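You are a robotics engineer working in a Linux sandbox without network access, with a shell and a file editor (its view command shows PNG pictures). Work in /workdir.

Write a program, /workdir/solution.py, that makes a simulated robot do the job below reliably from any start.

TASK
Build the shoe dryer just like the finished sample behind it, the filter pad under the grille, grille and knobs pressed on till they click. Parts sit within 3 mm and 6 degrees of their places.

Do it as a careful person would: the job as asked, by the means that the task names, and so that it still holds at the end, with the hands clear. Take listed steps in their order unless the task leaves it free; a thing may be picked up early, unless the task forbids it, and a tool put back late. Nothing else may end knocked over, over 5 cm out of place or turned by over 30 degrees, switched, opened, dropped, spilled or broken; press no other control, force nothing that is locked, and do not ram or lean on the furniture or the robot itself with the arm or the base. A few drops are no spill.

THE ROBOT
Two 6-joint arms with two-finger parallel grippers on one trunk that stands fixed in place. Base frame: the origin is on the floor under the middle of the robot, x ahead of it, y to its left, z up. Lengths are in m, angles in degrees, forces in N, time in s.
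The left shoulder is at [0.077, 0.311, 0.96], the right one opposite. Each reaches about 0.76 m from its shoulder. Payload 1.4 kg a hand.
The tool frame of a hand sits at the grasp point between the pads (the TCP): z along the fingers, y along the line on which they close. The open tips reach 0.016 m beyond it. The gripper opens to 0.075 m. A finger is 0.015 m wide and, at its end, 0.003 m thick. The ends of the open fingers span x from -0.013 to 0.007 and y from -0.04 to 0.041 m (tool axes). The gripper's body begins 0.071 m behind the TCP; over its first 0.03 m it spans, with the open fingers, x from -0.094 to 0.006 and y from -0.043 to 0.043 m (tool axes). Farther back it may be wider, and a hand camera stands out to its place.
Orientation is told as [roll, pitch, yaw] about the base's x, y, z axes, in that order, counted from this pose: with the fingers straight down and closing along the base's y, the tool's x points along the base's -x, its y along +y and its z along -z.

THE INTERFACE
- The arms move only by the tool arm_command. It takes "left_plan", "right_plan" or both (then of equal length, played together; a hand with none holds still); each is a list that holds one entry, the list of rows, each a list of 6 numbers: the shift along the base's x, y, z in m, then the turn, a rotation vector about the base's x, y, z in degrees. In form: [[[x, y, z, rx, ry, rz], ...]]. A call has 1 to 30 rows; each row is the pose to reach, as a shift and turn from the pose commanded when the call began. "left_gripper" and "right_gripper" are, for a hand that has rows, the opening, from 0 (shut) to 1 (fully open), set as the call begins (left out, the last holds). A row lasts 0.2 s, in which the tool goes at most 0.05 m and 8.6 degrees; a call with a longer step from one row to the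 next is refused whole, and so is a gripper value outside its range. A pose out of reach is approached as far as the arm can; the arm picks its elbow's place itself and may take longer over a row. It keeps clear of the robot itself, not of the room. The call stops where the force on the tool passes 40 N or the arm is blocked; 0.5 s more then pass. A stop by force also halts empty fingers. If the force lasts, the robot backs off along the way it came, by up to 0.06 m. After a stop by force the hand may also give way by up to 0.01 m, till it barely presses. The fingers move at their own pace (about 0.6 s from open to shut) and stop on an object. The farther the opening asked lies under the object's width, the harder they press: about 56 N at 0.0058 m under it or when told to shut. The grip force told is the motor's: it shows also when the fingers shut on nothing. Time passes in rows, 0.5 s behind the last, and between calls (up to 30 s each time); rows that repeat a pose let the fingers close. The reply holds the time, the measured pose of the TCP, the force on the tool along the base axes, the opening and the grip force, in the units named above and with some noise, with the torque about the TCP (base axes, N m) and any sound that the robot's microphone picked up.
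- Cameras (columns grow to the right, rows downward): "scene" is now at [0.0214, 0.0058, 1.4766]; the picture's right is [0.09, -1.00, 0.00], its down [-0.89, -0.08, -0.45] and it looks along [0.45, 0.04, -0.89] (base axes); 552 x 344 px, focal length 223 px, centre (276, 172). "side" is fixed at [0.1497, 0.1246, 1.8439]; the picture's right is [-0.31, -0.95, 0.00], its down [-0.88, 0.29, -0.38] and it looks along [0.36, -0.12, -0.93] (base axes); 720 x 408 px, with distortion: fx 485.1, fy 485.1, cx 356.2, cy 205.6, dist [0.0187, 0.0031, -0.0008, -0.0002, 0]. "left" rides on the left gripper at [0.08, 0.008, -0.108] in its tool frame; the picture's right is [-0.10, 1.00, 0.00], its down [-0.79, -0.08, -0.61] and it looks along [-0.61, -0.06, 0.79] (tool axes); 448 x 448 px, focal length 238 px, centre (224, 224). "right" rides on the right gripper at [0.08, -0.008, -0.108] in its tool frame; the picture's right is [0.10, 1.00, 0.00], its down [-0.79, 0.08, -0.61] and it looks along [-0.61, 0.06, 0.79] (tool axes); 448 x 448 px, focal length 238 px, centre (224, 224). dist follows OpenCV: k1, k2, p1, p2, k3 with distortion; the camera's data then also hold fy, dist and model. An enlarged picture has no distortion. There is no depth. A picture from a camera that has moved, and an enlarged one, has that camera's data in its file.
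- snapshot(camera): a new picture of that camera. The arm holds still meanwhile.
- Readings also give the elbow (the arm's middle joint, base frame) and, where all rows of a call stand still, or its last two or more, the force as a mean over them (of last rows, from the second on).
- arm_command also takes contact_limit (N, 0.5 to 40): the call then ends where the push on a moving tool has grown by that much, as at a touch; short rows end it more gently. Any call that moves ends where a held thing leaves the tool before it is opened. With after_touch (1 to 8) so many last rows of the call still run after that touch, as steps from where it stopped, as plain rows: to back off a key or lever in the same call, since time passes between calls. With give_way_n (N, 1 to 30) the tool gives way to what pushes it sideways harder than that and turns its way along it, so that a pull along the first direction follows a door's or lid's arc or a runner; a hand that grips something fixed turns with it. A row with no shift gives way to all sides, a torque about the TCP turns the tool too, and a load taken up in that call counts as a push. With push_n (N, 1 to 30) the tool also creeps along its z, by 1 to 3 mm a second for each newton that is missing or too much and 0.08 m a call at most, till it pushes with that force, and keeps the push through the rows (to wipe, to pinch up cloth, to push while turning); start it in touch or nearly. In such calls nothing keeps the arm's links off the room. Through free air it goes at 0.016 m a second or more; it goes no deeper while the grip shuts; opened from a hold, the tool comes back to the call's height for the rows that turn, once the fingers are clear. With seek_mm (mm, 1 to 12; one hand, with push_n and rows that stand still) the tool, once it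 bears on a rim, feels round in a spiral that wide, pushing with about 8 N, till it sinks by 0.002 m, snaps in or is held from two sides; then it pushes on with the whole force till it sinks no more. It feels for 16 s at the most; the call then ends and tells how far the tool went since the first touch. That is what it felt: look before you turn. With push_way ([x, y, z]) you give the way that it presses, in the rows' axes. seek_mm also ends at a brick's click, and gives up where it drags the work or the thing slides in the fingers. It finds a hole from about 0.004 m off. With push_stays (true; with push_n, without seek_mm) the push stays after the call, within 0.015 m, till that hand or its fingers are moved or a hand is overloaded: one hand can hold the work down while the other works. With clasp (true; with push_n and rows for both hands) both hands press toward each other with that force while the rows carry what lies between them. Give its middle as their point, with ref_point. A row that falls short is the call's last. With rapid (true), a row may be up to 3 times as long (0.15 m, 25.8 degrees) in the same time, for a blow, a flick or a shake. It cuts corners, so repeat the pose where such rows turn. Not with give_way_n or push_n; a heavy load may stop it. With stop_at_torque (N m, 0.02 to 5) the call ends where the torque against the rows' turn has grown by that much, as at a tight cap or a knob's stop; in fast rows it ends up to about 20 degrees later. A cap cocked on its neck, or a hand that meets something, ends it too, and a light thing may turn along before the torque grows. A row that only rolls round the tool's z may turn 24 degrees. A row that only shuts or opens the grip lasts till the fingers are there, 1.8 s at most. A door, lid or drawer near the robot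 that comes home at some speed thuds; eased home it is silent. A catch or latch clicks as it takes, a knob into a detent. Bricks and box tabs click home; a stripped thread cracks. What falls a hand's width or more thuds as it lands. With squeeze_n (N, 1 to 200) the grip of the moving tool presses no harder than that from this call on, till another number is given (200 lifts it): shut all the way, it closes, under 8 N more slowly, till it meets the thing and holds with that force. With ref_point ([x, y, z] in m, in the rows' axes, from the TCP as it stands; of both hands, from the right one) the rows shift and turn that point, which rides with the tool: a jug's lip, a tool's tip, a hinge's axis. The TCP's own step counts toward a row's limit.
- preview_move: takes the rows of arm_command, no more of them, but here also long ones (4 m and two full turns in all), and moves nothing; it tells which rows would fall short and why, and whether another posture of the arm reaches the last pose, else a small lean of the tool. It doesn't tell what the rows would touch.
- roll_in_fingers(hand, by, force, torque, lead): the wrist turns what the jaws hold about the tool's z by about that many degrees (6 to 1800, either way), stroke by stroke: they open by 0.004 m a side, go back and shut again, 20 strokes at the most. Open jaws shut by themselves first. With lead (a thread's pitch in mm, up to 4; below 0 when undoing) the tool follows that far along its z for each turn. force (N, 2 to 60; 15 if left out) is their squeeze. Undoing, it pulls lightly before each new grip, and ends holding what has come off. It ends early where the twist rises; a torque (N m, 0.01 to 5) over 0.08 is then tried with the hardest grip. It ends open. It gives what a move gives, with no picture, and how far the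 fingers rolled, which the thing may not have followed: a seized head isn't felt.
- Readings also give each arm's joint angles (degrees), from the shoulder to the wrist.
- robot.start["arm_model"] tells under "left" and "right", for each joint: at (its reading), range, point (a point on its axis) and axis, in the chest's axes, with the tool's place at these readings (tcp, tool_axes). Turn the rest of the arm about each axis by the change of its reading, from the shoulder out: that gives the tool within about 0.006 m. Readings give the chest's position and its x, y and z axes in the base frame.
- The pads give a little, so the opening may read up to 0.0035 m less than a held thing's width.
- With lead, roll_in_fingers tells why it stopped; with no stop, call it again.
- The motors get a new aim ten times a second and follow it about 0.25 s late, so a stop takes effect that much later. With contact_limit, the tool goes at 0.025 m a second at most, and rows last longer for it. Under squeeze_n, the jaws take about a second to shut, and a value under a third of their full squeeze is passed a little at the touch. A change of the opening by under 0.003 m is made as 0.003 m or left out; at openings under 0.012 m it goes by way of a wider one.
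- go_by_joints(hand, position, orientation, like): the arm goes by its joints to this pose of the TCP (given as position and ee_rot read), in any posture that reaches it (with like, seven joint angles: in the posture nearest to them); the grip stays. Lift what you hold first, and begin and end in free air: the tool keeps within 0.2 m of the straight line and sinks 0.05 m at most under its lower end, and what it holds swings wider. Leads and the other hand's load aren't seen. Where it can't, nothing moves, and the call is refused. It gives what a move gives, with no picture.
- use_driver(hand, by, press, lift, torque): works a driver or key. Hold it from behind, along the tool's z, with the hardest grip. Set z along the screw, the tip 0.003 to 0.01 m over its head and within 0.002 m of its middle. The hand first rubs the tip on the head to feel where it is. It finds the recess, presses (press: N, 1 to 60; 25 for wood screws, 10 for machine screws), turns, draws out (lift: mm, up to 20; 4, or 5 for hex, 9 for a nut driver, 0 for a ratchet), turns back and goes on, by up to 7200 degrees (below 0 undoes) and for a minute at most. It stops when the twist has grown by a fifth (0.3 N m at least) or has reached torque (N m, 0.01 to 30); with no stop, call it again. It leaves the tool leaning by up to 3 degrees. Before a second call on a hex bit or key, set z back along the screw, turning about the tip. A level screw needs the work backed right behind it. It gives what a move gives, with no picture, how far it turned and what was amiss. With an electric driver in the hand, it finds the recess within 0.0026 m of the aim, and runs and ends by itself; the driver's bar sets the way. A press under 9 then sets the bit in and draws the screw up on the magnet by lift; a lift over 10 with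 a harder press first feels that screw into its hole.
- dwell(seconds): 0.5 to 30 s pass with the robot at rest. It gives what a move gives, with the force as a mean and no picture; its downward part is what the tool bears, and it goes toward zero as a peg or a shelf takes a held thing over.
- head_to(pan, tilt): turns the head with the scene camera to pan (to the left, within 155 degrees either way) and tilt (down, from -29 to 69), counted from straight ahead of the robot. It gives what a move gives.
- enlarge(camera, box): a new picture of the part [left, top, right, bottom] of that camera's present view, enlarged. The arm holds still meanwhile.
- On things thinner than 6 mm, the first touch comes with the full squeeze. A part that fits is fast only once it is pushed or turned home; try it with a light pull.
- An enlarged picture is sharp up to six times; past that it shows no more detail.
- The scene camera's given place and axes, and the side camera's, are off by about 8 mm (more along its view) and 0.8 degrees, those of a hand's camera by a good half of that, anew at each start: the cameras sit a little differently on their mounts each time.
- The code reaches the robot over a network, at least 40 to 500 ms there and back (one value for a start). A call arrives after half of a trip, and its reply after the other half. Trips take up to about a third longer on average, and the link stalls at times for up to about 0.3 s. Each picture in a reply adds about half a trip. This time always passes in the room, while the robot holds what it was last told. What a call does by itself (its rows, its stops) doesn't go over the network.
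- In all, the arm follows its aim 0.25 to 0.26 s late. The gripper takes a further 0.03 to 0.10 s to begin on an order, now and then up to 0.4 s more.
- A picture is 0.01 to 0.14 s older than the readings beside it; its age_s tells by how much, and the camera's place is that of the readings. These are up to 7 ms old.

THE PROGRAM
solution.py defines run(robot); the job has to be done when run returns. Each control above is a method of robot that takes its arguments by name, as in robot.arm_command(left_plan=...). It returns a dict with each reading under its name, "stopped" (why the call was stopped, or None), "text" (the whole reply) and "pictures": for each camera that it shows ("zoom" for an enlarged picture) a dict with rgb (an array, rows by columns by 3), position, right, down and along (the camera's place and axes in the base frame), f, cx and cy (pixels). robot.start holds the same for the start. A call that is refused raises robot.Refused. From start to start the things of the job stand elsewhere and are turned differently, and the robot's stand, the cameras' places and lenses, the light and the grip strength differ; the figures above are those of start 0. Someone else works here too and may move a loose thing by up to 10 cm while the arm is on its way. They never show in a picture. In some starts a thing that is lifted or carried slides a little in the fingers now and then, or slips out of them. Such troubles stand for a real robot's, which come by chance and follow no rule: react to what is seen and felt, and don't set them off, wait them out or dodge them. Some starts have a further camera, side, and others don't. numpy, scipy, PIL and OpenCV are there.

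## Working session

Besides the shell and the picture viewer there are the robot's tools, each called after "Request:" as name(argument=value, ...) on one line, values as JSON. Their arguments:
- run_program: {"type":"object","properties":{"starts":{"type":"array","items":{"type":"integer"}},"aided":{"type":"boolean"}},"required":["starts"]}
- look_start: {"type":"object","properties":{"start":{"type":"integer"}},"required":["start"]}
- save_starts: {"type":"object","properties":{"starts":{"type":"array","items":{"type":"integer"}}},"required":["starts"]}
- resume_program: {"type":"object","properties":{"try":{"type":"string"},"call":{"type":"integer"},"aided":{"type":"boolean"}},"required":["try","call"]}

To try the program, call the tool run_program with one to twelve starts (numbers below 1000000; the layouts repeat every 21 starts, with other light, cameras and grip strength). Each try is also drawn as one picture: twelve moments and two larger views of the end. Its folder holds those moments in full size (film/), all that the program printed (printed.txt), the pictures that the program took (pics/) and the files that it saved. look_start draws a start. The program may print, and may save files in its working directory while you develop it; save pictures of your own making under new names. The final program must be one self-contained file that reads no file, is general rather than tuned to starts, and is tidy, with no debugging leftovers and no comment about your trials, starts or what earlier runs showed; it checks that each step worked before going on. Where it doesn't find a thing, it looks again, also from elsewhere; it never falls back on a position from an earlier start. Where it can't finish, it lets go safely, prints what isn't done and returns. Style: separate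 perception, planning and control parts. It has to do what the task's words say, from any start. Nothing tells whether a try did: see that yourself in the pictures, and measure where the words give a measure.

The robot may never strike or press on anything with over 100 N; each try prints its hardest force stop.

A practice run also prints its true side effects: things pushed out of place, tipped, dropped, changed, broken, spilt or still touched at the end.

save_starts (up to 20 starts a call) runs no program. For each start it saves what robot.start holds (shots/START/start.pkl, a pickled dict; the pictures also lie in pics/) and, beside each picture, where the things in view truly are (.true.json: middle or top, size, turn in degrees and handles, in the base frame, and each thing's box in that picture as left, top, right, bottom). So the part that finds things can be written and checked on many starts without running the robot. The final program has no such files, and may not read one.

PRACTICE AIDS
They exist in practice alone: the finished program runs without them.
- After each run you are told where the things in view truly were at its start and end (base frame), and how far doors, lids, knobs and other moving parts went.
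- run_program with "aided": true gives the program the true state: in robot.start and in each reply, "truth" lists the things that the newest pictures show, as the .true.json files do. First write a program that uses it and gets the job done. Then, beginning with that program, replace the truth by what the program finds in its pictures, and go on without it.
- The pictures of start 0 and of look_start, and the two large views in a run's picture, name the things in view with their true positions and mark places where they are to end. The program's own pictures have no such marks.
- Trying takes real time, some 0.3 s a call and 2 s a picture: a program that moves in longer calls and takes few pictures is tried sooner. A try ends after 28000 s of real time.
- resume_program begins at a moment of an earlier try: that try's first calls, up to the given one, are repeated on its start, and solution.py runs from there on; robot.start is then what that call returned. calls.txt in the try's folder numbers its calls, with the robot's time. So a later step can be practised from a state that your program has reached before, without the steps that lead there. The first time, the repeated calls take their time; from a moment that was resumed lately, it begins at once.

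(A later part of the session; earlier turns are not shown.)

```bash
cd /workdir && cat src/b_models.py; cat src/c_edges.py
```

```text
# ======================================================================================================
# Models: the parts, the dryer base and the robot
# ======================================================================================================


SHARP, SMOOTH, RIDGE, LINE, DARK, VENT = range(6)


def hull_edges(hull):
    """The ends of a convex hull's edges, each with the normals of its two faces."""
    normals = hull.equations[:, :3]
    for a, (corners, neighbours) in enumerate(zip(hull.simplices, hull.neighbors)):
        for k, b in enumerate(neighbours):
            if b > a and normals[a] @ normals[b] < 0.99999:
                yield hull.points[np.delete(corners, k)], normals[[a, b]]


class Shape:
    """Convex solids and markings (given in mm), kept as the edges that a camera can see of them.

    The edges of `sharp` solids show as outlines and as creases, those of `smooth` solids only as outlines, and those
    of `ridges` only as creases. `lines`, `dark` patches and rows of `vents` are (polygon, face normal) pairs.
    `pits` holds the (width, depth, x, y) of holes in the plane z = 0.
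    """

    def __init__(self, sharp=(), smooth=(), ridges=(), lines=(), dark=(), vents=(), pits=()):
        edges, self.solids, self.planes, self.pits = [], [], [], np.reshape(pits, (-1, 4)) * MM
        for role, bodies in ((SHARP, sharp), (SMOOTH, smooth), (RIDGE, ridges)):
            for hull in (ConvexHull(points * MM) for points in bodies):
                edges += [(ends, pair, role if pair[0] @ pair[1] < 0.8 else SMOOTH) for ends, pair in hull_edges(hull)]
                if role != RIDGE:
                    self.solids.append(hull.points[hull.vertices])
                    self.planes.append(hull.equations[np.unique(hull.equations.round(4), axis=0, return_index=True)[1]])
        for role, markings in ((LINE, lines), (DARK, dark), (VENT, vents)):
            for polygon, normal in markings:
                sense = 1 if np.cross(polygon[1] - polygon[0], polygon[2] - polygon[1]) @ normal > 0 else -1
                corners = polygon[::sense] * MM
                edges += [(ends, [normal, normal], role) for ends in zip(corners, np.roll(corners, -1, axis=0))]
        self.ends, self.normals, self.roles = map(np.array, zip(*edges))
        self.points = np.vstack(self.solids)
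        self.low, self.high = self.points.min(0), self.points.max(0)
        self.middle = (self.low + self.high) / 2
        self.radius = norm(self.points - self.middle).max()

    def lowest(self, T):
        return apply(T, self.points)[..., 2].min(-1)

    @cached_property
    def corners(self):
        return np.array(list(itertools.product(*zip(self.low, self.high))))

    @cached_property
    def skin(self):
        """Points about 1 cm apart on the boxes round its solids."""
        points = []
        for solid in self.solids:
            low, high = solid.min(0), solid.max(0)
            grid = np.array(list(itertools.product(*(np.linspace(a, b, 2 + int((b - a) / 0.016)) for a, b in zip(low, high)))))
            points.append(grid[((grid == low) | (grid == high)).sum(1) >= 2])
        return np.vstack(points)


UP = (0, 0, 1)
FULL_OPENING = 0.075
PINCH = 0.009        # how far beyond the TCP the fingers hold a part
SPIGOT = 14          # height of a duct's narrow top, which a nozzle's collar slips over
BASE_HEIGHT = 50
SOCKET_DEPTH = 20

# The base's frame lies in the middle of its top: x to the right and y to the back, seen from the front.
DUCT_SOCKETS = [(x, 30.2) for x in (-93, -31, 31, 93)]
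WELL, SLOT = (-70, -31.7), (0, -31.7)
PINS = [(48, -31.7), (98, -31.7)]
OPENINGS = [(38.6, 30.6, *p) for p in DUCT_SOCKETS] + [(67.1, 39.1, *WELL), (22.8, 34.9, *SLOT)]
HOUSING = cuboid(249.8, 123.7, -46, 0)
BASE = Shape(sharp=[HOUSING], smooth=[cylinder(2.85, 0, 12, *p, sides=12) for p in PINS],
             dark=[(rect(w, d, 0.5, x, y), UP) for w, d, x, y in OPENINGS], pits=np.array(OPENINGS) - [4, 4, 0, 0])
SAMPLE = Shape(sharp=[HOUSING], dark=[(rect(72, 44, 6, *WELL), UP)]
               + [(rect(3.2, 27, -61.9, 51.3 + 7 * i, -23.5)[:, [0, 2, 1]], (0, -1, 0)) for i in range(9)])


def duct_shape(height):
    body = np.vstack([rect(29.2, 21.2, 0), cuboid(31.85, 23.9, 2.8, height - SPIGOT)])
    return Shape(sharp=[body, cuboid(26, 18, height - SPIGOT, height)], dark=[(rect(23, 15, height), UP)])


def shoe_shape():
    profile = [(9.8, 17), (-9.7, 17), (-31, 31.5), (-31, 38.5), (-28, 42.7), (5.7, 42.7), (9.8, 37.7)]
    return Shape(sharp=[cuboid(34, 26, 0, 16)], smooth=[rounded(prism(profile, 28, 0), 3)],
                 vents=[(rect(20, 2.4, 46, 0, 6 * i - 23), UP) for i in range(5)])


def mitten_shape():
    half = [(14.4, 18.3), (17.9, 35.8), (15.1, 50.2), (9.6, 55)]
    head = rounded(prism(half + [(-x, z) for x, z in half], 15.8, 1), 3)
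    vents = [(rect(2.4, 23.2, side * 11.2, 6 * i - 9, 37.5)[:, [0, 2, 1]], (0, side, 0))
             for side in (-1, 1) for i in range(4)]
    return Shape(sharp=[cuboid(34, 26, 0, 15.8)], smooth=[head], vents=vents)


def block_shape(w, d, h, r):
    inset = r * (1 - np.sqrt(0.5))
    return Shape(smooth=[rounded(cuboid(w - 2 * r, d - 2 * r, r, h - r), r)],
                 ridges=[cuboid(w - 2 * inset, d - 2 * inset, inset, h - inset)])


def grille_shape():
    return Shape(sharp=[cuboid(72, 43.8, 0, 11.8)], lines=[(rect(58.2, 29.8, 11.8), UP)])


@dataclass(eq=False)
class Kind:
    """A kind of part. Its frame lies in the middle of its foot, z upward."""
    name: str
    shape: Shape
    colour: str
    grips: list            # (closing axis, width in mm, pinch point in mm, cost)
    turns: int = 2         # it looks the same after a full turn divided by this
    flips: bool = False    # it looks the same upside down
    entry: float = 0       # how far it slides in or on before it is seated
    drop: float = 0        # how much of that way it falls, since the fingers can't follow
    squeeze: float = 200
    clicks: bool = False
    faces: tuple = ()      # what tells top (1) from bottom (-1): (side, light spots, dark spots, head start)

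    @property
    def flip(self):
        return shift(z=self.shape.high[2]) @ rot(0, np.pi)

    @cached_property
    def twins(self):
        """Poses in its own frame in which it looks the same."""
        turns = rot(2, np.arange(self.turns) * 2 * np.pi / self.turns)
        return np.concatenate([turns, turns @ self.flip]) if self.flips else turns

    def uprightness(self, T):
        return (T @ self.twins)[:, 2, 2].max()

    def is_upright(self, T):
        return self.uprightness(T) > np.cos(10 * DEG)

    def rest_like(self, T):
        """The way of resting that is nearest to the pose T."""
        rests = np.concatenate([rest @ self.twins for rest in self.rests])
        return rests[(rests[:, 2, :3] @ T[2, :3]).argmax()]

    def tools(self, skews, tilts):
        """Tool poses on it, in its own frame, with its width between the fingers and the cost of each."""
        tilts, grips = rot(1, np.pi + np.array(tilts) * DEG) @ shift(z=-PINCH), {}
        for (axis, width, point, cost), twin, side, skew in itertools.product(self.grips, self.twins, (0, 180), skews):
            hand = twin @ shift(*np.array(point) * MM) @ rot(2, (side + skew + 90 * (axis == "x")) * DEG)
            span = 2 * abs(apply(inv(hand), self.shape.points)[:, 1]).max() if skew else width * MM
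            if not skew or span < FULL_OPENING - 0.008:
                grips[tuple(hand[:3, [1, 3]].ravel().round(4) + 0.0)] = hand @ tilts, span, cost + abs(skew) / 20
        tools, widths, costs = zip(*grips.values())
        return np.concatenate(tools), np.repeat(widths, len(tilts)), np.repeat(costs, len(tilts))

    @cached_property
    def grasps(self):
        return self.tools([0], range(0, 360, 5))

    @cached_property
    def skewed_grasps(self):
        """Grasps that aren't square to its faces: only good for fetching it from where no other reaches."""
        return self.tools([-42, -30, -16, 16, 30, 42], range(-70, -15, 3))

    def stances(self, ups, apart):
        """Its poses on a level top, middle over the origin, with each direction up that isn't like an earlier one."""
        chosen, poses = np.empty((0, 3)), []
        for up in ups:
            if (self.twins[:, :3, :3] @ up @ chosen.T).max(initial=-1) < np.cos(apart * DEG):
                chosen, T = np.vstack([chosen, up]), twist(np.r_[0, 0, 0, turn_between(up, UP)])
                poses.append(shift(*-(T[:2, :3] @ self.shape.middle), -self.shape.lowest(T)) @ T)
        return poses

    @cached_property
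    def rests(self):
        """The ways in which it can lie on a level top, upright first."""
        hull, ups = ConvexHull(self.shape.points), [np.array(UP, float)]
        centre = np.mean([solid.mean(0) for solid in self.shape.solids], axis=0)
        depth = -(hull.equations @ np.r_[centre, 1])
        for k in np.argsort(depth):
            up = -hull.equations[k, :3]
            lowest_nearby = depth[hull.equations[:, :3] @ up < -0.97].min() > depth[k] - 1e-6
            if lowest_nearby and (hull.equations @ np.r_[centre - depth[k] * up, 1]).max() < 1e-5:
                ups.append(up)
        return self.stances(ups, 21)

    @cached_property
    def leans(self):
        """The ways in which it can lean on other things."""
        return self.stances(directions(400), 14)


def across(x, y, z, cost=0.0):
    return [("x", x, (0, 0, z), cost), ("y", y, (0, 0, z), cost)]


def duct(name, height, best):
    grips = across(32, 24, best) + across(32, 24, height - 21, 0.25) + across(32, 24, height - 7, 0.9)
    return Kind(name, duct_shape(height), "grey", grips, entry=0.02)


def knob(name, colour):
    shape = Shape(sharp=[cylinder(13.6, 0, 18)], dark=[(circle(4, 0), (0, 0, -1))])
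    grips = [("x", 27.6, (0, 0, 12.5), 0), ("x", 27.6, (0, 0, 5.5), 1)]
    faces = (1, circle(8, 18), circle(8, 18), 0.25), (-1, circle(8, 0), circle(1.8, 0), 0)
    return Kind(name, shape, colour, grips, turns=24, entry=0.011, clicks=True, faces=faces)


def slats(side, z):
    """The grille's slats lie just under its top, and so deep inside when it is seen from below."""
    spots = np.array([(x, y, z) for x in range(-16, 17, 8) for y in range(-6, 7, 3)])
    return side, spots, np.vstack([spots + [2.6, 0, 0], spots - [2.6, 0, 0]]), 0


DUCTS = LONG_DUCT, SHORT_DUCT = duct("long duct", 134, 86), duct("short duct", 94, 58)
SHOE = Kind("shoe nozzle", shoe_shape(), "orange",
            [("x", 34, (0, -3, 31), 0), ("y", 47, (0, -10.5, 36), 0.1), ("x", 34, (0, -25, 38), 0.8),
             ("x", 34, (0, 5, 38), 0.8), ("y", 47, (9, -10.5, 37), 0.9), ("y", 47, (-9, -10.5, 37), 0.9)],
            turns=1, entry=0.014)
SHOE_REVERSED = shift(y=-0.022) @ rot(2, np.pi)   # from above, it looks nearly the same like this
MITTEN = Kind("mitten nozzle", mitten_shape(), "teal",
              across(42, 22, 36) + [("x", 39, (0, 0, 47), 0.8), ("y", 22, (0, 0, 51), 0.6), ("y", 22, (12, 0, 46), 0.8)],
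              entry=0.014)
PAD = Kind("filter pad", block_shape(60, 31.9, 18.1, 2.5), "yellow", across(60, 32, 16) + [("y", 32, (18, 0, 16), 1.2)],
           flips=True, entry=0.02, drop=0.014, squeeze=8)
CEDAR = Kind("cedar block", block_shape(16, 27.9, 45, 1.6), "brown",
             across(16, 28, 35) + across(16, 28, 42, 0.7) + [("x", 16, (0, 7, 41), 0.9), ("y", 28, (5, 0, 36), 1)],
             flips=True, entry=0.02)
GRILLE = Kind("filter grille", grille_shape(), "grey",
              [("y", 44, (0, 0, 11), 0), ("x", 72, (0, 0, 11), 1.2), ("y", 44, (22, 0, 11), 1.6),
               ("y", 44, (22, 0, 1), 1.6)], entry=0.002, clicks=True, faces=(slats(1, 11.2), slats(-1, 8.8)))
HEAT_KNOB, TIMER_KNOB = knob("heat knob", "red"), knob("timer knob", "blue")
DRYER_BASE = Kind("dryer base", BASE, "white", [], turns=1)
SAMPLE_BASE = Kind("sample's base", SAMPLE, "white", [], turns=1)

# Boxes of hue (degrees), saturation and value, in pictures that are balanced on the white base.
COLOURS = {
    "orange": [((14, 34), (0.62, 1), (0.2, 1)), ((25, 44), (0.55, 1), (0.88, 1))],
    "teal": [((172, 202), (0.35, 1), (0.04, 1))],
    "yellow": [((44, 68), (0.4, 1), (0.2, 1))],
    "brown": [((6, 23), (0.42, 1), (0.05, 0.9))],
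    "red": [((-20, 7), (0.45, 1), (0.08, 1))],
    "blue": [((207, 245), (0.4, 1), (0.1, 1))],
    "grey": [((-180, 180), (0, 0.17), (0, 0.6)), ((190, 290), (0, 0.45), (0, 0.72))],
    "white": [((-180, 180), (0, 0.17), (0.45, 1))],
}
# The hands' cameras also see the parts in deep shade and, at a flat angle, with glare.
SHADE_AND_GLARE = {
    "orange": [((4, 22), (0.75, 1), (0, 0.7))],
    "teal": [((162, 202), (0.35, 1), (0, 0.4))],
    "yellow": [((37, 68), (0.55, 1), (0, 0.7))],
    "brown": [((2, 23), (0.55, 1), (0, 0.4))],
    "red": [((-22, 9), (0.55, 1), (0, 0.4)), ((-30, 0), (0.1, 1), (0.7, 1))],
    "blue": [((207, 250), (0.5, 1), (0, 0.4)), ((207, 245), (0.2, 1), (0.7, 1))],
}
HAND_COLOURS = {name: boxes + SHADE_AND_GLARE.get(name, []) for name, boxes in COLOURS.items()}


# ======================================================================================================
# Perception: fitting a shape's edges to a picture
# ======================================================================================================


def camera_pose(picture):
    return pose(np.array([picture["right"], picture["down"], picture["along"]]).T, picture["position"])


def intrinsics(f, centre):
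    return np.array([[f, 0, centre[0]], [0, f, centre[1]], [0, 0, 1]])


def project(camera, f, centre, points):
    p = apply(inv(camera), points)
    return p[..., :2] / np.maximum(p[..., 2:], 1e-3) * f + centre


class View:
    """A picture, with the pose T that its camera is believed to have had."""

    def __init__(self, rgb, f, centre, T, colours=COLOURS, shown=None):
        self.rgb, self.f, self.centre, self.T, self.colours = rgb, f, np.asarray(centre), T, colours
        self.shown = np.ones(rgb.shape[:2], np.uint8) if shown is None else shown
        self.size = np.array(rgb.shape[1::-1])
        self.image = cv2.GaussianBlur(rgb.astype(np.float32), (0, 0), 0.8)
        self.cache = {}

    def facing(self, point, radius, size):
        """The part of the view within the radius round a point, as a camera aimed at that point would see it."""
        way = point - self.T[:3, 3]
        T = moved(self.T, np.r_[0, 0, 0, turn_between(self.T[:3, 2], way)])
        f, centre = size / 2 * norm(way) / radius, np.full(2, (size - 1) / 2)
        source = intrinsics(self.f, self.centre) @ self.T[:3, :3].T @ T[:3, :3] @ inv(intrinsics(f, centre))
        image = cv2.GaussianBlur(self.rgb, (0, 0), 0.4 * self.f / f) if self.f > 1.5 * f else self.rgb
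        flags = cv2.INTER_LINEAR | cv2.WARP_INVERSE_MAP
        rgb = cv2.warpPerspective(image, source, (size, size), flags=flags, borderMode=cv2.BORDER_REPLICATE)
        shown = cv2.warpPerspective(self.shown, source, (size, size), flags=flags)
        return View(rgb, f, centre, T, self.colours, shown)

    def pixels(self, points, T=np.eye(4)):
        return project(inv(T) @ self.T, self.f, self.centre, points)

    def rays(self, pixels):
        flat = (np.asarray(pixels, float) - self.centre) / self.f
        return np.concatenate([flat, np.ones(flat.shape[:-1] + (1,))], -1) @ self.T[:3, :3].T

    def on_level(self, pixels, z):
        """Where the pixels' rays meet the level plane at height z."""
        rays = self.rays(pixels)
        return self.T[:3, 3] + rays * (z - self.T[2, 3]) / np.minimum(rays[..., 2:], -1e-3)

    def holds(self, pixels, border=4):
        return ((pixels > border) & (pixels < self.size - 1 - border)).all(-1)


def likeness(view, colour):
    """For each pixel, from 0 to 1, how well it matches a colour."""
    if colour not in view.cache:
        hue, saturation, value = cv2.split(cv2.cvtColor(view.image / 255, cv2.COLOR_RGB2HSV))
        saturation *= value / (value + 0.02)
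        match = 0
        for (h0, h1), (s0, s1), (v0, v1) in view.colours[colour]:
            beyond = [(abs((hue - (h0 + h1) / 2 + 180) % 360 - 180) - (h1 - h0) / 2) / 6 - (h1 - h0 == 360),
                      (s0 - saturation) / 0.14 - (s0 == 0), (saturation - s1) / 0.14 - (s1 == 1),
                      (v0 - value) / 0.1 - (v0 == 0), (value - v1) / 0.14 - (v1 == 1)]
            match = np.maximum(match, np.clip(0.5 - np.maximum.reduce(beyond), 0, 1))
        view.cache[colour] = match.astype(np.float32)
    return view.cache[colour]


def silhouette(view, things):
    """Mask of the pixels that (shape, pose) pairs cover."""
    mask = np.zeros(view.rgb.shape[:2], np.uint8)
    for shape, T in things:
        for solid in shape.solids:
            if apply(inv(view.T) @ T, solid)[:, 2].min() > 0.005:
                corners = np.clip(view.pixels(solid, T), -2e4, 2e4)
                cv2.fillConvexPoly(mask, cv2.convexHull((corners * 16).astype(np.int32)), 1, shift=4)
    return mask


def grown(mask, by):
    disc = cv2.getStructuringElement(cv2.MORPH_ELLIPSE, (2 * abs(by) + 1,) * 2)
    return (cv2.dilate if by > 0 else cv2.erode)(mask, disc)


def lookup(image, pixels):
    x, y = pixels[..., 0].astype(np.float32), pixels[..., 1].astype(np.float32)
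    return cv2.remap(image, x, y, cv2.INTER_LINEAR, borderMode=cv2.BORDER_REPLICATE)


def hidden(points, eye, shape):
    """Which points a shape hides from the eye, all in the shape's frame."""
    way, length = unit(eye - points), norm(eye - points)
    out = np.zeros(len(points), bool)
    along = ((shape.middle - points) * way).sum(1, keepdims=True)
    near = np.flatnonzero(norm(points + along * way - shape.middle) < shape.radius)
    for planes in shape.planes if len(near) else ():
        height = points[near] @ planes[:, :3].T + planes[:, 3] + 5e-5
        slope = way[near] @ planes[:, :3].T
        t = -height / np.where(abs(slope) < 1e-9, 1e-9, slope)
        enter, leave = np.where(slope <= -1e-9, t, -9).max(1), np.where(slope > -1e-9, t, 9).min(1)
        out[near] |= np.maximum(enter, 6e-4) < np.minimum(leave, length[near])
    if len(shape.pits):
        at_rim = points[:, :2] - way[:, :2] * points[:, 2:] / np.maximum(way[:, 2:], 1e-3)
        within = [(abs(p[:, None] - shape.pits[:, 2:]) < shape.pits[:, :2] / 2).all(2) for p in (at_rim, points[:, :2])]
        out &= ~((within[0] & within[1]).any(1) & (points[:, 2] < 0))
    return out


@dataclass
class EdgePoints:
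    points: np.ndarray    # in the shape's frame
    pixels: np.ndarray
    normals: np.ndarray   # in the picture: into a marking, out of an outline
    outline: np.ndarray
    marking: np.ndarray


def edge_points(shape, T, view, others=(), gap=5, most=500, vents=True):
    """Points along those edges of a shape that the view shows; `others` are (shape, pose) pairs in the way."""
    eye, roles = (inv(T) @ view.T)[:3, 3], shape.roles
    facing = np.einsum("ekj,ej->ek", shape.normals, unit(eye - shape.ends[:, 0]))
    outline = (facing.prod(1) < 0) & (roles != RIDGE)
    crease = (facing.min(1) > 0.25 * np.isin(roles, (RIDGE, VENT))) & (roles != SMOOTH) & (vents | (roles != VENT))
    edges = np.flatnonzero(outline | crease)
    ahead = (apply(inv(view.T) @ T, shape.ends[edges])[..., 2] > 0.01).all(1)
    ends = view.pixels(shape.ends[edges], T)
    length = np.minimum(norm(ends[:, 1] - ends[:, 0]), 3000) * ahead
    total = np.r_[0, np.cumsum(length)]
    at = np.arange(gap / 2, total[-1], gap)
    k = np.searchsorted(total, at) - 1
    edges, share = edges[k], ((at - total[k]) / length[k])[:, None]
    points = shape.ends[edges, 0] * (1 - share) + shape.ends[edges, 1] * share
    keep = np.flatnonzero(view.holds(view.pixels(points, T)))
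    keep = keep[::1 + len(keep) // most]
    keep = keep[~hidden(points[keep], eye, shape)]
    for other, where in others:
        X = inv(where) @ T
        keep = keep[~hidden(apply(X, points[keep]), apply(X, eye[None])[0], other)]
    edges, points = edges[keep], points[keep]
    pixels = view.pixels(points, T)
    tangent = unit(view.pixels(points + 1e-4 * unit(shape.ends[edges, 1] - shape.ends[edges, 0]), T) - pixels)
    normals = np.c_[tangent[:, 1], -tangent[:, 0]]
    outward = view.pixels(points + 1e-4 * shape.normals[edges].sum(1), T) - pixels
    normals[outline[edges] & ((outward * normals).sum(1) < 0)] *= -1
    return EdgePoints(points, pixels, normals, outline[edges], roles[edges] >= DARK)


def find_edges(view, seen, reach, colour=None):
    """For each edge point: how far along its normal the likeliest edge lies, and how clear it is (0 to 1)."""
    steps = np.arange(-np.ceil(2 * reach) - 3, np.ceil(2 * reach) + 4)
    line = seen.pixels[:, None] + steps[:, None] * seen.normals[:, None]
    aside = 1.5 * seen.normals[:, None, ::-1] * [-1, 1]
    profile = sum(lookup(view.image, line + k * aside) for k in (-1, 0, 1)) / 3
    change = profile[:, 2:] - profile[:, :-2]
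    slope = norm(change)
    slope[seen.marking[:, None] & (change.sum(2) > 0)] = 0
    peaks = np.zeros_like(slope)
    peaks[:, 1:-1] = slope[:, 1:-1] * ((slope[:, 1:-1] >= slope[:, 2:]) & (slope[:, 1:-1] > slope[:, :-2]))
    strength = np.maximum(peaks * 14 / np.sqrt(norm(profile[:, 1:-1]) + 60) - 5, 0)
    clear = np.minimum(strength / 25, 1)
    merit = np.sqrt(strength) * np.exp(-0.5 * (steps[1:-1] / reach) ** 2)
    if colour:
        inside = lookup(likeness(view, colour), line[:, 1:-1] - 2.5 * seen.normals[:, None])
        fitting = np.where(seen.marking[:, None], 1, 0.15 + 0.85 * inside)
        merit, clear = merit * fitting, clear * fitting
    i, k = np.arange(len(merit)), merit.argmax(1).clip(1, merit.shape[1] - 2)
    a, b, c = slope[i, k - 1], slope[i, k], slope[i, k + 1]
    return steps[k + 1] + np.clip(0.5 * (a - c) / np.minimum(a - 2 * b + c, -1e-6), -0.5, 0.5), clear[i, k]


def edge_jacobian(view, T, points, normals):
    """Pixels that each point moves along its normal for a twist of the shape in its own frame."""
    M = inv(view.T) @ T
    p = apply(M, points)
    pull = np.c_[normals, -(normals * p[:, :2] / p[:, 2:]).sum(1)] * view.f / p[:, 2:] @ M[:3, :3]
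    return np.c_[pull, np.cross(points, pull)]


@dataclass
class Fit:
    T: np.ndarray
    quality: float = 0.0   # share of the edge points that lie on an edge of the picture
    count: int = 0
    information: np.ndarray = field(default_factory=lambda: np.zeros((6, 6)))


def fit_shape(shape, guess, sigma, views, others=(), colour=None, start=None, reaches=(6, 4, 3, 2, 1.5)):
    """The pose near the guess (standard deviations sigma, in the shape's frame) that fits the views best."""
    T = guess if start is None else start
    prior = np.diag(1 / np.asarray(sigma) ** 2) if np.ndim(sigma) == 1 else inv(sigma)
    result = Fit(T)
    for reach in reaches:
        matches = []
        for view in views:
            # Each vent looks like the next, so they only count once the rest has come close.
            close = reach <= max(2, 1.2 * MM * view.f / norm(T[:3, 3] - view.T[:3, 3]))
            seen = edge_points(shape, T, view, others, vents=close)
            if len(seen.points) >= 5:
                offset, clear = find_edges(view, seen, reach, colour)
                matches.append((view, seen, seen.pixels + offset[:, None] * seen.normals, clear))
        if not matches:
            return Fit(T)
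        for softness in (0.8, 0.6, 0.45):
            information, pull, hits = np.zeros((6, 6)), -prior @ untwist(inv(guess) @ T), []
            for view, seen, targets, clear in matches:
                miss = ((targets - view.pixels(seen.points, T)) * seen.normals).sum(1)
                J = edge_jacobian(view, T, seen.points, seen.normals)
                weight = clear / (1 + (miss / (reach * softness)) ** 2) ** 2 / 4
                information += J.T @ (J * weight[:, None])
                pull += J.T @ (weight * miss)
                hits.append(np.minimum(3 * clear, 1) * (abs(miss) < 1.3))
            T = T @ twist(np.linalg.solve(prior + information, pull))
        hits = np.concatenate(hits)
        result = Fit(T, float(hits.mean()), len(hits), information)
    return result
```

```bash
cd /workdir && cat dev/debug.py; cat dev/t31.py; cat dev/ed.py; cat dev/lg.sh; cat dev/build.sh; nproc; free -g
```

```text
# ---------------------------------------------------------------- development only
import time as _time, pickle as _pickle, traceback as _tb
np.set_printoptions(precision=1, suppress=True, linewidth=200)
_S = dict(truth=None, n=0, calls=0, b=None, t0=_time.time(), pics=[])
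def _e(A, B): return difference(A, B) / spread(1, 1)
def _p(*a):
    with open('log.txt', 'a') as f: _print(re.sub(' +', ' ', ' '.join(map(str, (f"[{_S['calls']}]", *a)))).replace('[ ', '[').replace(' ]', ']'), file=f)
_print = print
def print(*a, **k):
    _p('>>', *a)
    if not a[0].startswith('Setback'): _print(f"[{_S['calls']}]", *a, **k)
def _wrap(owner, name):
    def deco(f):
        g = globals(); old = g[name] if owner is None else getattr(owner, name)
        new = lambda *a, **k: f(old, *a, **k)
        g.__setitem__(name, new) if owner is None else setattr(owner, name, new)
    return deco
def _draw(v, items, others=(), text='', size=448):
    k = size / v.rgb.shape[0]; im = cv2.resize(v.rgb, None, fx=k, fy=k, interpolation=cv2.INTER_AREA)
    for (sh, T), col in zip(items, ((0, 255, 0), (255, 0, 255), (0, 255, 255))):
        for p in edge_points(sh, T, v, [o for o in others if o[0] is not sh or not np.allclose(o[1], T, atol=.02)], gap=5 / k, most=3000).pixels:
            cv2.circle(im, tuple(((p + .5) * k * 16 - 8).astype(int)), 12, col, -1, cv2.LINE_AA, 4)
    cv2.putText(im, text, (3, 14), 0, .5, (255, 255, 0)); return im
def _save(tag, ims):
    cv2.imwrite(f"d{_S['calls']:04d}_{tag}.jpg", np.hstack(ims)[..., ::-1], [cv2.IMWRITE_JPEG_QUALITY, 88])
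def _rec(tag, kind, T, views, others):
    names = {id(v): k for k, v in globals().items() if isinstance(v, Shape)} | {id(v.shape): k + '.shape' for k, v in globals().items() if isinstance(v, Kind)} | {id(v): f'FINGERS[{k}]' for k, v in FINGERS.items()} | {id(v): f'LINKS[{k}]' for k, v in enumerate(LINKS)}
    _pickle.dump(dict(tag=tag, kind=kind.name, T=T, views=[(cv2.imencode('.jpg', v.rgb, [cv2.IMWRITE_JPEG_QUALITY, 97])[1], v.f, v.centre, v.T) for v in views], others=[(names[id(s)], X) for s, X in others], truth=_S['truth'], W=_S.get('W'), hold=_S['b'].load and _S['b'].load.hold), open(f"r{_S['calls']:04d}.pkl", 'wb'))
def _true(kind, T):
    ts = [t for t in _S['truth'] or () if t['name'] == kind.name]
    if not ts: return ''
    c = middle_of(kind.shape, T); W = _S.get('W', np.eye(4)); c = apply(W, c[None])[0]
    t = min(ts, key=lambda t: norm(np.array(t['centre']) - c))
    return f"e{(c - t['centre']) * 1000} t{t['tilt']}"
@_wrap(Link, 'call')
def _(old, self, control, **k):
    _S['calls'] += 1; r = old(self, control, **k)
    if r.get('truth'): _S['truth'] = r['truth']
    if control == 'arm_command':
        h = [l for l in r['text'].split('\n') if 'heard' in l]
        for hand in SIDES:
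            F = np.array(r[hand + '_ft_force'])
            if hand + '_plan' in k and not _S.get('lower'):
                _S.setdefault('F', []).append(norm(F))
                if norm(F) > 12: _p('   force', hand, F, [f.name for f in _tb.extract_stack() if f.name not in ('_', '<lambda>')][-4:-1])
        if h or r['stopped']: _p('   !!', h, r['stopped'])
    return r
@_wrap(Eyes, 'discover')
def _(old, self):
    r = old(self)
    if r:
        B = self.scene.base; _p('base', B[:3, 3] * 1000, np.arctan2(B[1, 0], B[0, 0]) / DEG, [(s.kind.name[:5], round(s.place[0, 3] * 1000), round(s.place[0, 0])) for s in self.scene.seats[2:]], self.head.gains * 100)
    else: _p('discover failed')
    return r
@_wrap(Eyes, 'search')
def _(old, self, view, robot):
    before = list(self.scene.parts); miss = self.scene.missing(); old(self, view, robot)
    new = [p for p in self.scene.parts if p not in before]
    if miss:
        _p('search: missing', len(miss), 'found', [(p.kind.name, (p.T[:3, 3] * 1000).round().tolist(), round(p.T[2, 2], 1)) for p in new] if len(new) < 4 else len(new), 'still', [k.name for k in self.scene.missing()])
        im = view.rgb.copy()
        for p in self.scene.parts:
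            for x in edge_points(p.kind.shape, p.T, view, gap=4).pixels: cv2.circle(im, tuple(x.round().astype(int)), 0, (0, 255, 0) if p in new else (255, 0, 255))
        _save('search', [im]); _pickle.dump((view.rgb, view.f, view.centre, view.T, self.scene.base, [(p.kind.name, p.T) for p in before], [k.name for k in miss]), open(f"s{_S['calls']:04d}.pkl", 'wb'))
    if 'W' not in _S and _S['truth'] and len(self.scene.parts) > 8:
        A = np.array([middle_of(p.kind.shape, p.T) for p in self.scene.parts]); ts = _S['b'].link.robot.start['truth'] + _S['truth']
        Bm = np.array([min((t['centre'] for t in ts if t['name'] == p.kind.name), key=lambda c: norm(c - a), default=a) for p, a in zip(self.scene.parts, A)])
        x = least_squares(lambda x: (apply(twist(np.r_[x[:3], 0, 0, x[3]]), A) - Bm).ravel() * 1000, np.zeros(4), loss='soft_l1').x
        W = twist(np.r_[x[:3], 0, 0, x[3]]); B = W @ self.scene.base
        Bt = shift(*B[:2, 3].round(2), .79) @ rot(2, round(np.arctan2(B[1, 0], B[0, 0]) / DEG / 15) * 15 * DEG)
        _p('true base?', B[:3, 3] * 1000, _e(B, Bt)); _S['W'] = Bt @ inv(self.scene.base) if norm(_e(B, Bt)[:2]) < 2.5 else W
@_wrap(Builder, 'calibrate')
def _(old, self, arm):
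    r = old(self, arm); m = arm.model
    if m.sightings: _p('calib', arm.hand, len(m.sightings), 'res', (np.array([untwist(a @ m.camera(q) @ s) for q, a, s, w in m.sightings]) / spread(1, 1)).std(0), m.errors / np.r_[[DEG] * 9, spread(1, 1), spread(1, 1)], self.eyes.cameras[arm.hand].gains * 100)
    return r
@_wrap(None, 'locate')
def _(old, kind, poses, view, reach, sigma, others=(), *a, **k):
    r = old(kind, poses, view, reach, sigma, others, *a, **k); _S['loc'] = (r, view, others); return r
@_wrap(Eyes, 'calibrate')
def _(old, self, hand):
    n = len(self.models[hand].sightings); r = old(self, hand); f, v, o = _S['loc']
    if n == len(self.models[hand].sightings): _p('  calib view failed', f.fit and (f.fit.quality, f.fit.count)); _save('calib', [_draw(v, [(BASE, f.T), (BASE, self.scene.base)], o)])
    return r
@_wrap(Eyes, 'find_fingertips')
def _(old, self, hand, views):
    m = self.models[hand]; a = inv(m.mount)[:3, 3]; old(self, hand, views)
    _p('tips', hand, m.tcps and ((m.tcps[0] - a) * 1000, (m.tcps[0] - inv(m.mount)[:3, 3]) * 1000))
    _save('tips', [_draw(View(v.rgb, v.f, v.centre, m.mount), [(fingertips(self.link.opening(hand)), np.eye(4))], size=672) for v in views[:2]])
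@_wrap(None, 'identify')
def _(old, kind, point, above, near, base, others):
    t = _time.time(); f = old(kind, point, above, near, base, others)
    _p(f'   identify {kind.name} {f.score:.2f}', 'at', middle_of(kind.shape, f.T) * 1000, 'tilt', round(np.degrees(np.arccos(np.clip(f.T[2, 2], -1, 1)))), _true(kind, f.T), f'{_time.time() - t:.0f}s')
    _rec('ident', kind, (point, base, f.T), [near, above], others); _save('ident', [_draw(v, [(kind.shape, f.T)], others, f'{f.score:.2f}') for v in (near, above)]); return f
@_wrap(Eyes, 'search_changes')
def _(old, self, view, robot):
    n = len(self.scene.parts); old(self, view, robot)
    for p in self.scene.parts[n:]: _p('suspect', p.kind.name, p.T[:3, 3] * 1000, _true(p.kind, p.T))
import os as _os
_n = re.search(r'start(\d+)', _os.getcwd()); DROPS = 0.35 if _n and 1000 <= int(_n[1]) < 2000 else 0
@_wrap(Arm, 'follow')
def _(old, self, path, pace):
    b = _S['b']; rng = _S.setdefault('rng', np.random.default_rng(int(abs(b.link.robot.start['left_position'][0]) * 1e5)))
    if DROPS and b.load and b.load.arm is self and b.load.held and rng.random() < DROPS and _S.setdefault('drops', []).count(b.load.kind) < 1:
        _S['drops'].append(b.load.kind); full = np.vstack([self.q, path]); s = rng.random() * (len(full) - 1); k = int(s)
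        old(self, np.vstack([full[1:k + 1], full[k] + (s - k) * (full[k + 1] - full[k])]), pace)
        _p('DROP', b.load.kind.name, (self.tool @ b.load.hold)[:3, 3] * 1000); self.open(b.load.width + .02); self.shut(200); return
    return old(self, path, pace)
@_wrap(Eyes, 'part_on_table')
def _(old, self, hand, part, reach):
    r = old(self, hand, part, reach); f, v, o = _S['loc']
    _p(f'   look {f.score:.2f}', 'moved', _e(part.T, f.T), _true(part.kind, f.T), 'tool err', _e(_S['b'].arms[hand].tool, f.T @ _S['move'].grasp) if reach < .01 else '')
    _rec('look', part.kind, part.T, [v], o); _save('look', [_draw(v, [(part.kind.shape, f.T)], o, f'{f.score:.2f}')]); return r
@_wrap(None, 'best_fit')
def _(old, kind, guesses, cov, views, others, slack):
    r = old(kind, guesses, cov, views, others, slack); _S.setdefault('bf', []).append((r, views, others)); return r
def _last(kind, T, tag):
    L = _S.pop('bf'); f, views, o = next((x for x in L if T is not None and np.allclose(x[0].T, T)), L[0])
    _rec(tag, kind, T if T is not None else f.T, views, o)
    _save(tag, [_draw(v, [(kind.shape, f.T), (BASE, _S['b'].scene.base)], o + [(kind.shape, f.T)], f'{f.score:.2f}') for v in views])
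    return '/'.join(f'{x[0].score:.2f}' for x in L)
@_wrap(Eyes, 'hold_of')
def _(old, self, hand, kind, hold, *a):
    _S.pop('bf', 0); r = old(self, hand, kind, hold, *a); pin = inv(hold) @ shift(z=PINCH)
    _p('   hold', _last(kind, None, 'hold'), r is not None and _e(hold @ pin, r @ pin), 'w', self.link.opening(hand)); return r
@_wrap(Eyes, 'at_seat')
def _(old, self, hand, seat, hold=None, part=None, learn=False):
    _S.pop('bf', 0); kind = seat.kind; r = old(self, hand, seat, hold, part, learn); sc = _last(kind, r and r[0], 'seat')
    pin = inv(hold) @ shift(z=PINCH) if hold is not None else None
    _p('   seat' if hold is not None else '   left', sc, r and _e(r[1], r[0]), 'dhold', r and hold is not None and _e(hold @ pin, r[2] @ pin)[[0, 1, 2, 4]], r and _true(kind, r[0])); return r
@_wrap(Builder, 'lower')
def _(old, self, height, count):
    arm = self.load.arm; T0 = arm.tool; g = arm.send; log = []; _S['lower'] = True
    def send(qs, **k):
        g(qs, **k); F = self.link.reply[arm.hand + '_ft_force']; log.append(f"{norm(difference(T0, arm.aim)[:3]) * 1000:.0f}:{(T0[2, 3] - arm.tool[2, 3]) * 1000:.1f}/{F[2]:.0f},{np.hypot(*F[:2]):.0f}N")
    arm.send = send
    try: r = old(self, height, count)
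    finally: del arm.send; _S['lower'] = False
    _p(f'   lower {height * 1000:.1f}', *log, r, _e(T0, arm.tool)[:2]); return r
@_wrap(Builder, 'carry_out')
def _(old, self, m):
    _S['move'] = m; tl = lambda T: round(np.degrees(np.arccos(np.clip(-T[2, 2], -1, 1))) * (1 if T[2, 0] <= 0 else -1))
    _p(f"== {m.part.kind.name} {self.working[m.arm].hand} {'seat' if m.seat else 'table'}{' skewed' * m.skewed} cost {m.cost:.1f} w {m.width * 1000:.0f} tilt {tl(m.part.T @ m.grasp)}>{tl(m.place @ m.grasp)} from {m.part.T[:3, 3] * 1000} to {m.place[:3, 3] * 1000} t={self.link.reply['t']:.0f} real={_time.time() - _S['t0']:.0f}")
    return old(self, m)
@_wrap(Builder, 'build')
def _(old, self):
    _S['b'] = self
    try: return old(self)
    except Setback: raise
    except Exception: _p(_tb.format_exc()); print('CRASH', _tb.format_exc()[-500:])
    finally: import resource; print(f"end t={self.link.reply['t']:.0f} real={_time.time() - _S['t0']:.0f} cpu={_time.process_time():.0f} {resource.getrusage(0).ru_maxrss // 1000}MB"); _p('forces', np.percentile(_S['F'], [50, 90, 99, 100]))
import sys,pickle; sys.path.insert(0,'/workdir')
from solution import *
np.set_printoptions(precision=2,suppress=True,linewidth=200)
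ims=[]
for r,pts in (('024_start4',[(540,335),(540,355),(772,340),(485,255)]),('024_start8',[(365,270),(377,282),(468,225)])):
    rgb,f,c,T,base,known,miss=pickle.load(open(f'/workdir/runs/{r}/s0014.pkl','rb')); v=View(rgb,f,c,T); k=rgb.shape[0]/520
    hsv=cv2.cvtColor(v.image/255,cv2.COLOR_RGB2HSV)
    for x,y in pts:
        x,y=int(x*k),int(y*k); print(r,v.image[y-3:y+4,x-3:x+4].mean((0,1)),np.median(hsv[y-3:y+4,x-3:x+4],(0,1)),likeness(v,'grey')[y-3:y+4,x-3:x+4].mean())
    l=(likeness(v,'grey')*255).astype(np.uint8); ims.append(cv2.resize(l,None,fx=400/l.shape[0],fy=400/l.shape[0],interpolation=cv2.INTER_AREA))
cv2.imwrite('/workdir/v/a.png',np.hstack(ims))
def sub(f,a,b,n=1):
    f='/workdir/'+f; s=open(f).read(); assert s.count(a)>=1,(f,a); open(f,'w').write(s.replace(a,b) if n==0 else s.replace(a,b,n))
def between(f,a,b,new):
    f='/workdir/'+f; s=open(f).read(); i=s.index(a); j=s.index(b,i) if b else len(s); open(f,'w').write(s[:i]+new+s[j:])
G,M,R,S,C,D,E,P,H=('src/'+n+'.py' for n in 'a_geometry b_models b_robot b_scene c_edges d_finding e_eyes g_planning h_control'.split())
DBG='dev/debug.py'
#!/bin/bash
# lg.sh RUN [from to]: digest, or all lines between two calls
f=/workdir/runs/$1/log.txt; echo "--- $1"
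if [ -n "$2" ]; then awk -F'[][]' -v a=$2 -v b=$3 '($2>=a && $2<=b)' $f; else grep -E '>>|!!|DROP|identify|suspect|force|search|CRASH|Error' $f | grep -v "heard: snap"; fi | sed -E 's/ t=[0-9]+ real=[0-9]+//; s/np.float64//g' | cut -c1-${W:-160}
#!/bin/bash
# build.sh [clean]  -> /workdir/solution.py
cd /workdir
cat src/[a-z]_*.py > solution.py
[ "$1" = clean ] || cat dev/debug.py >> solution.py
[ -n "$2" ] && cat "$2" >> solution.py
python3 -c "import solution" && wc -l solution.py
2
               total        used        free      shared  buff/cache   available
Mem:               3           0           3           0           0           3
Swap:              0           0           0
```

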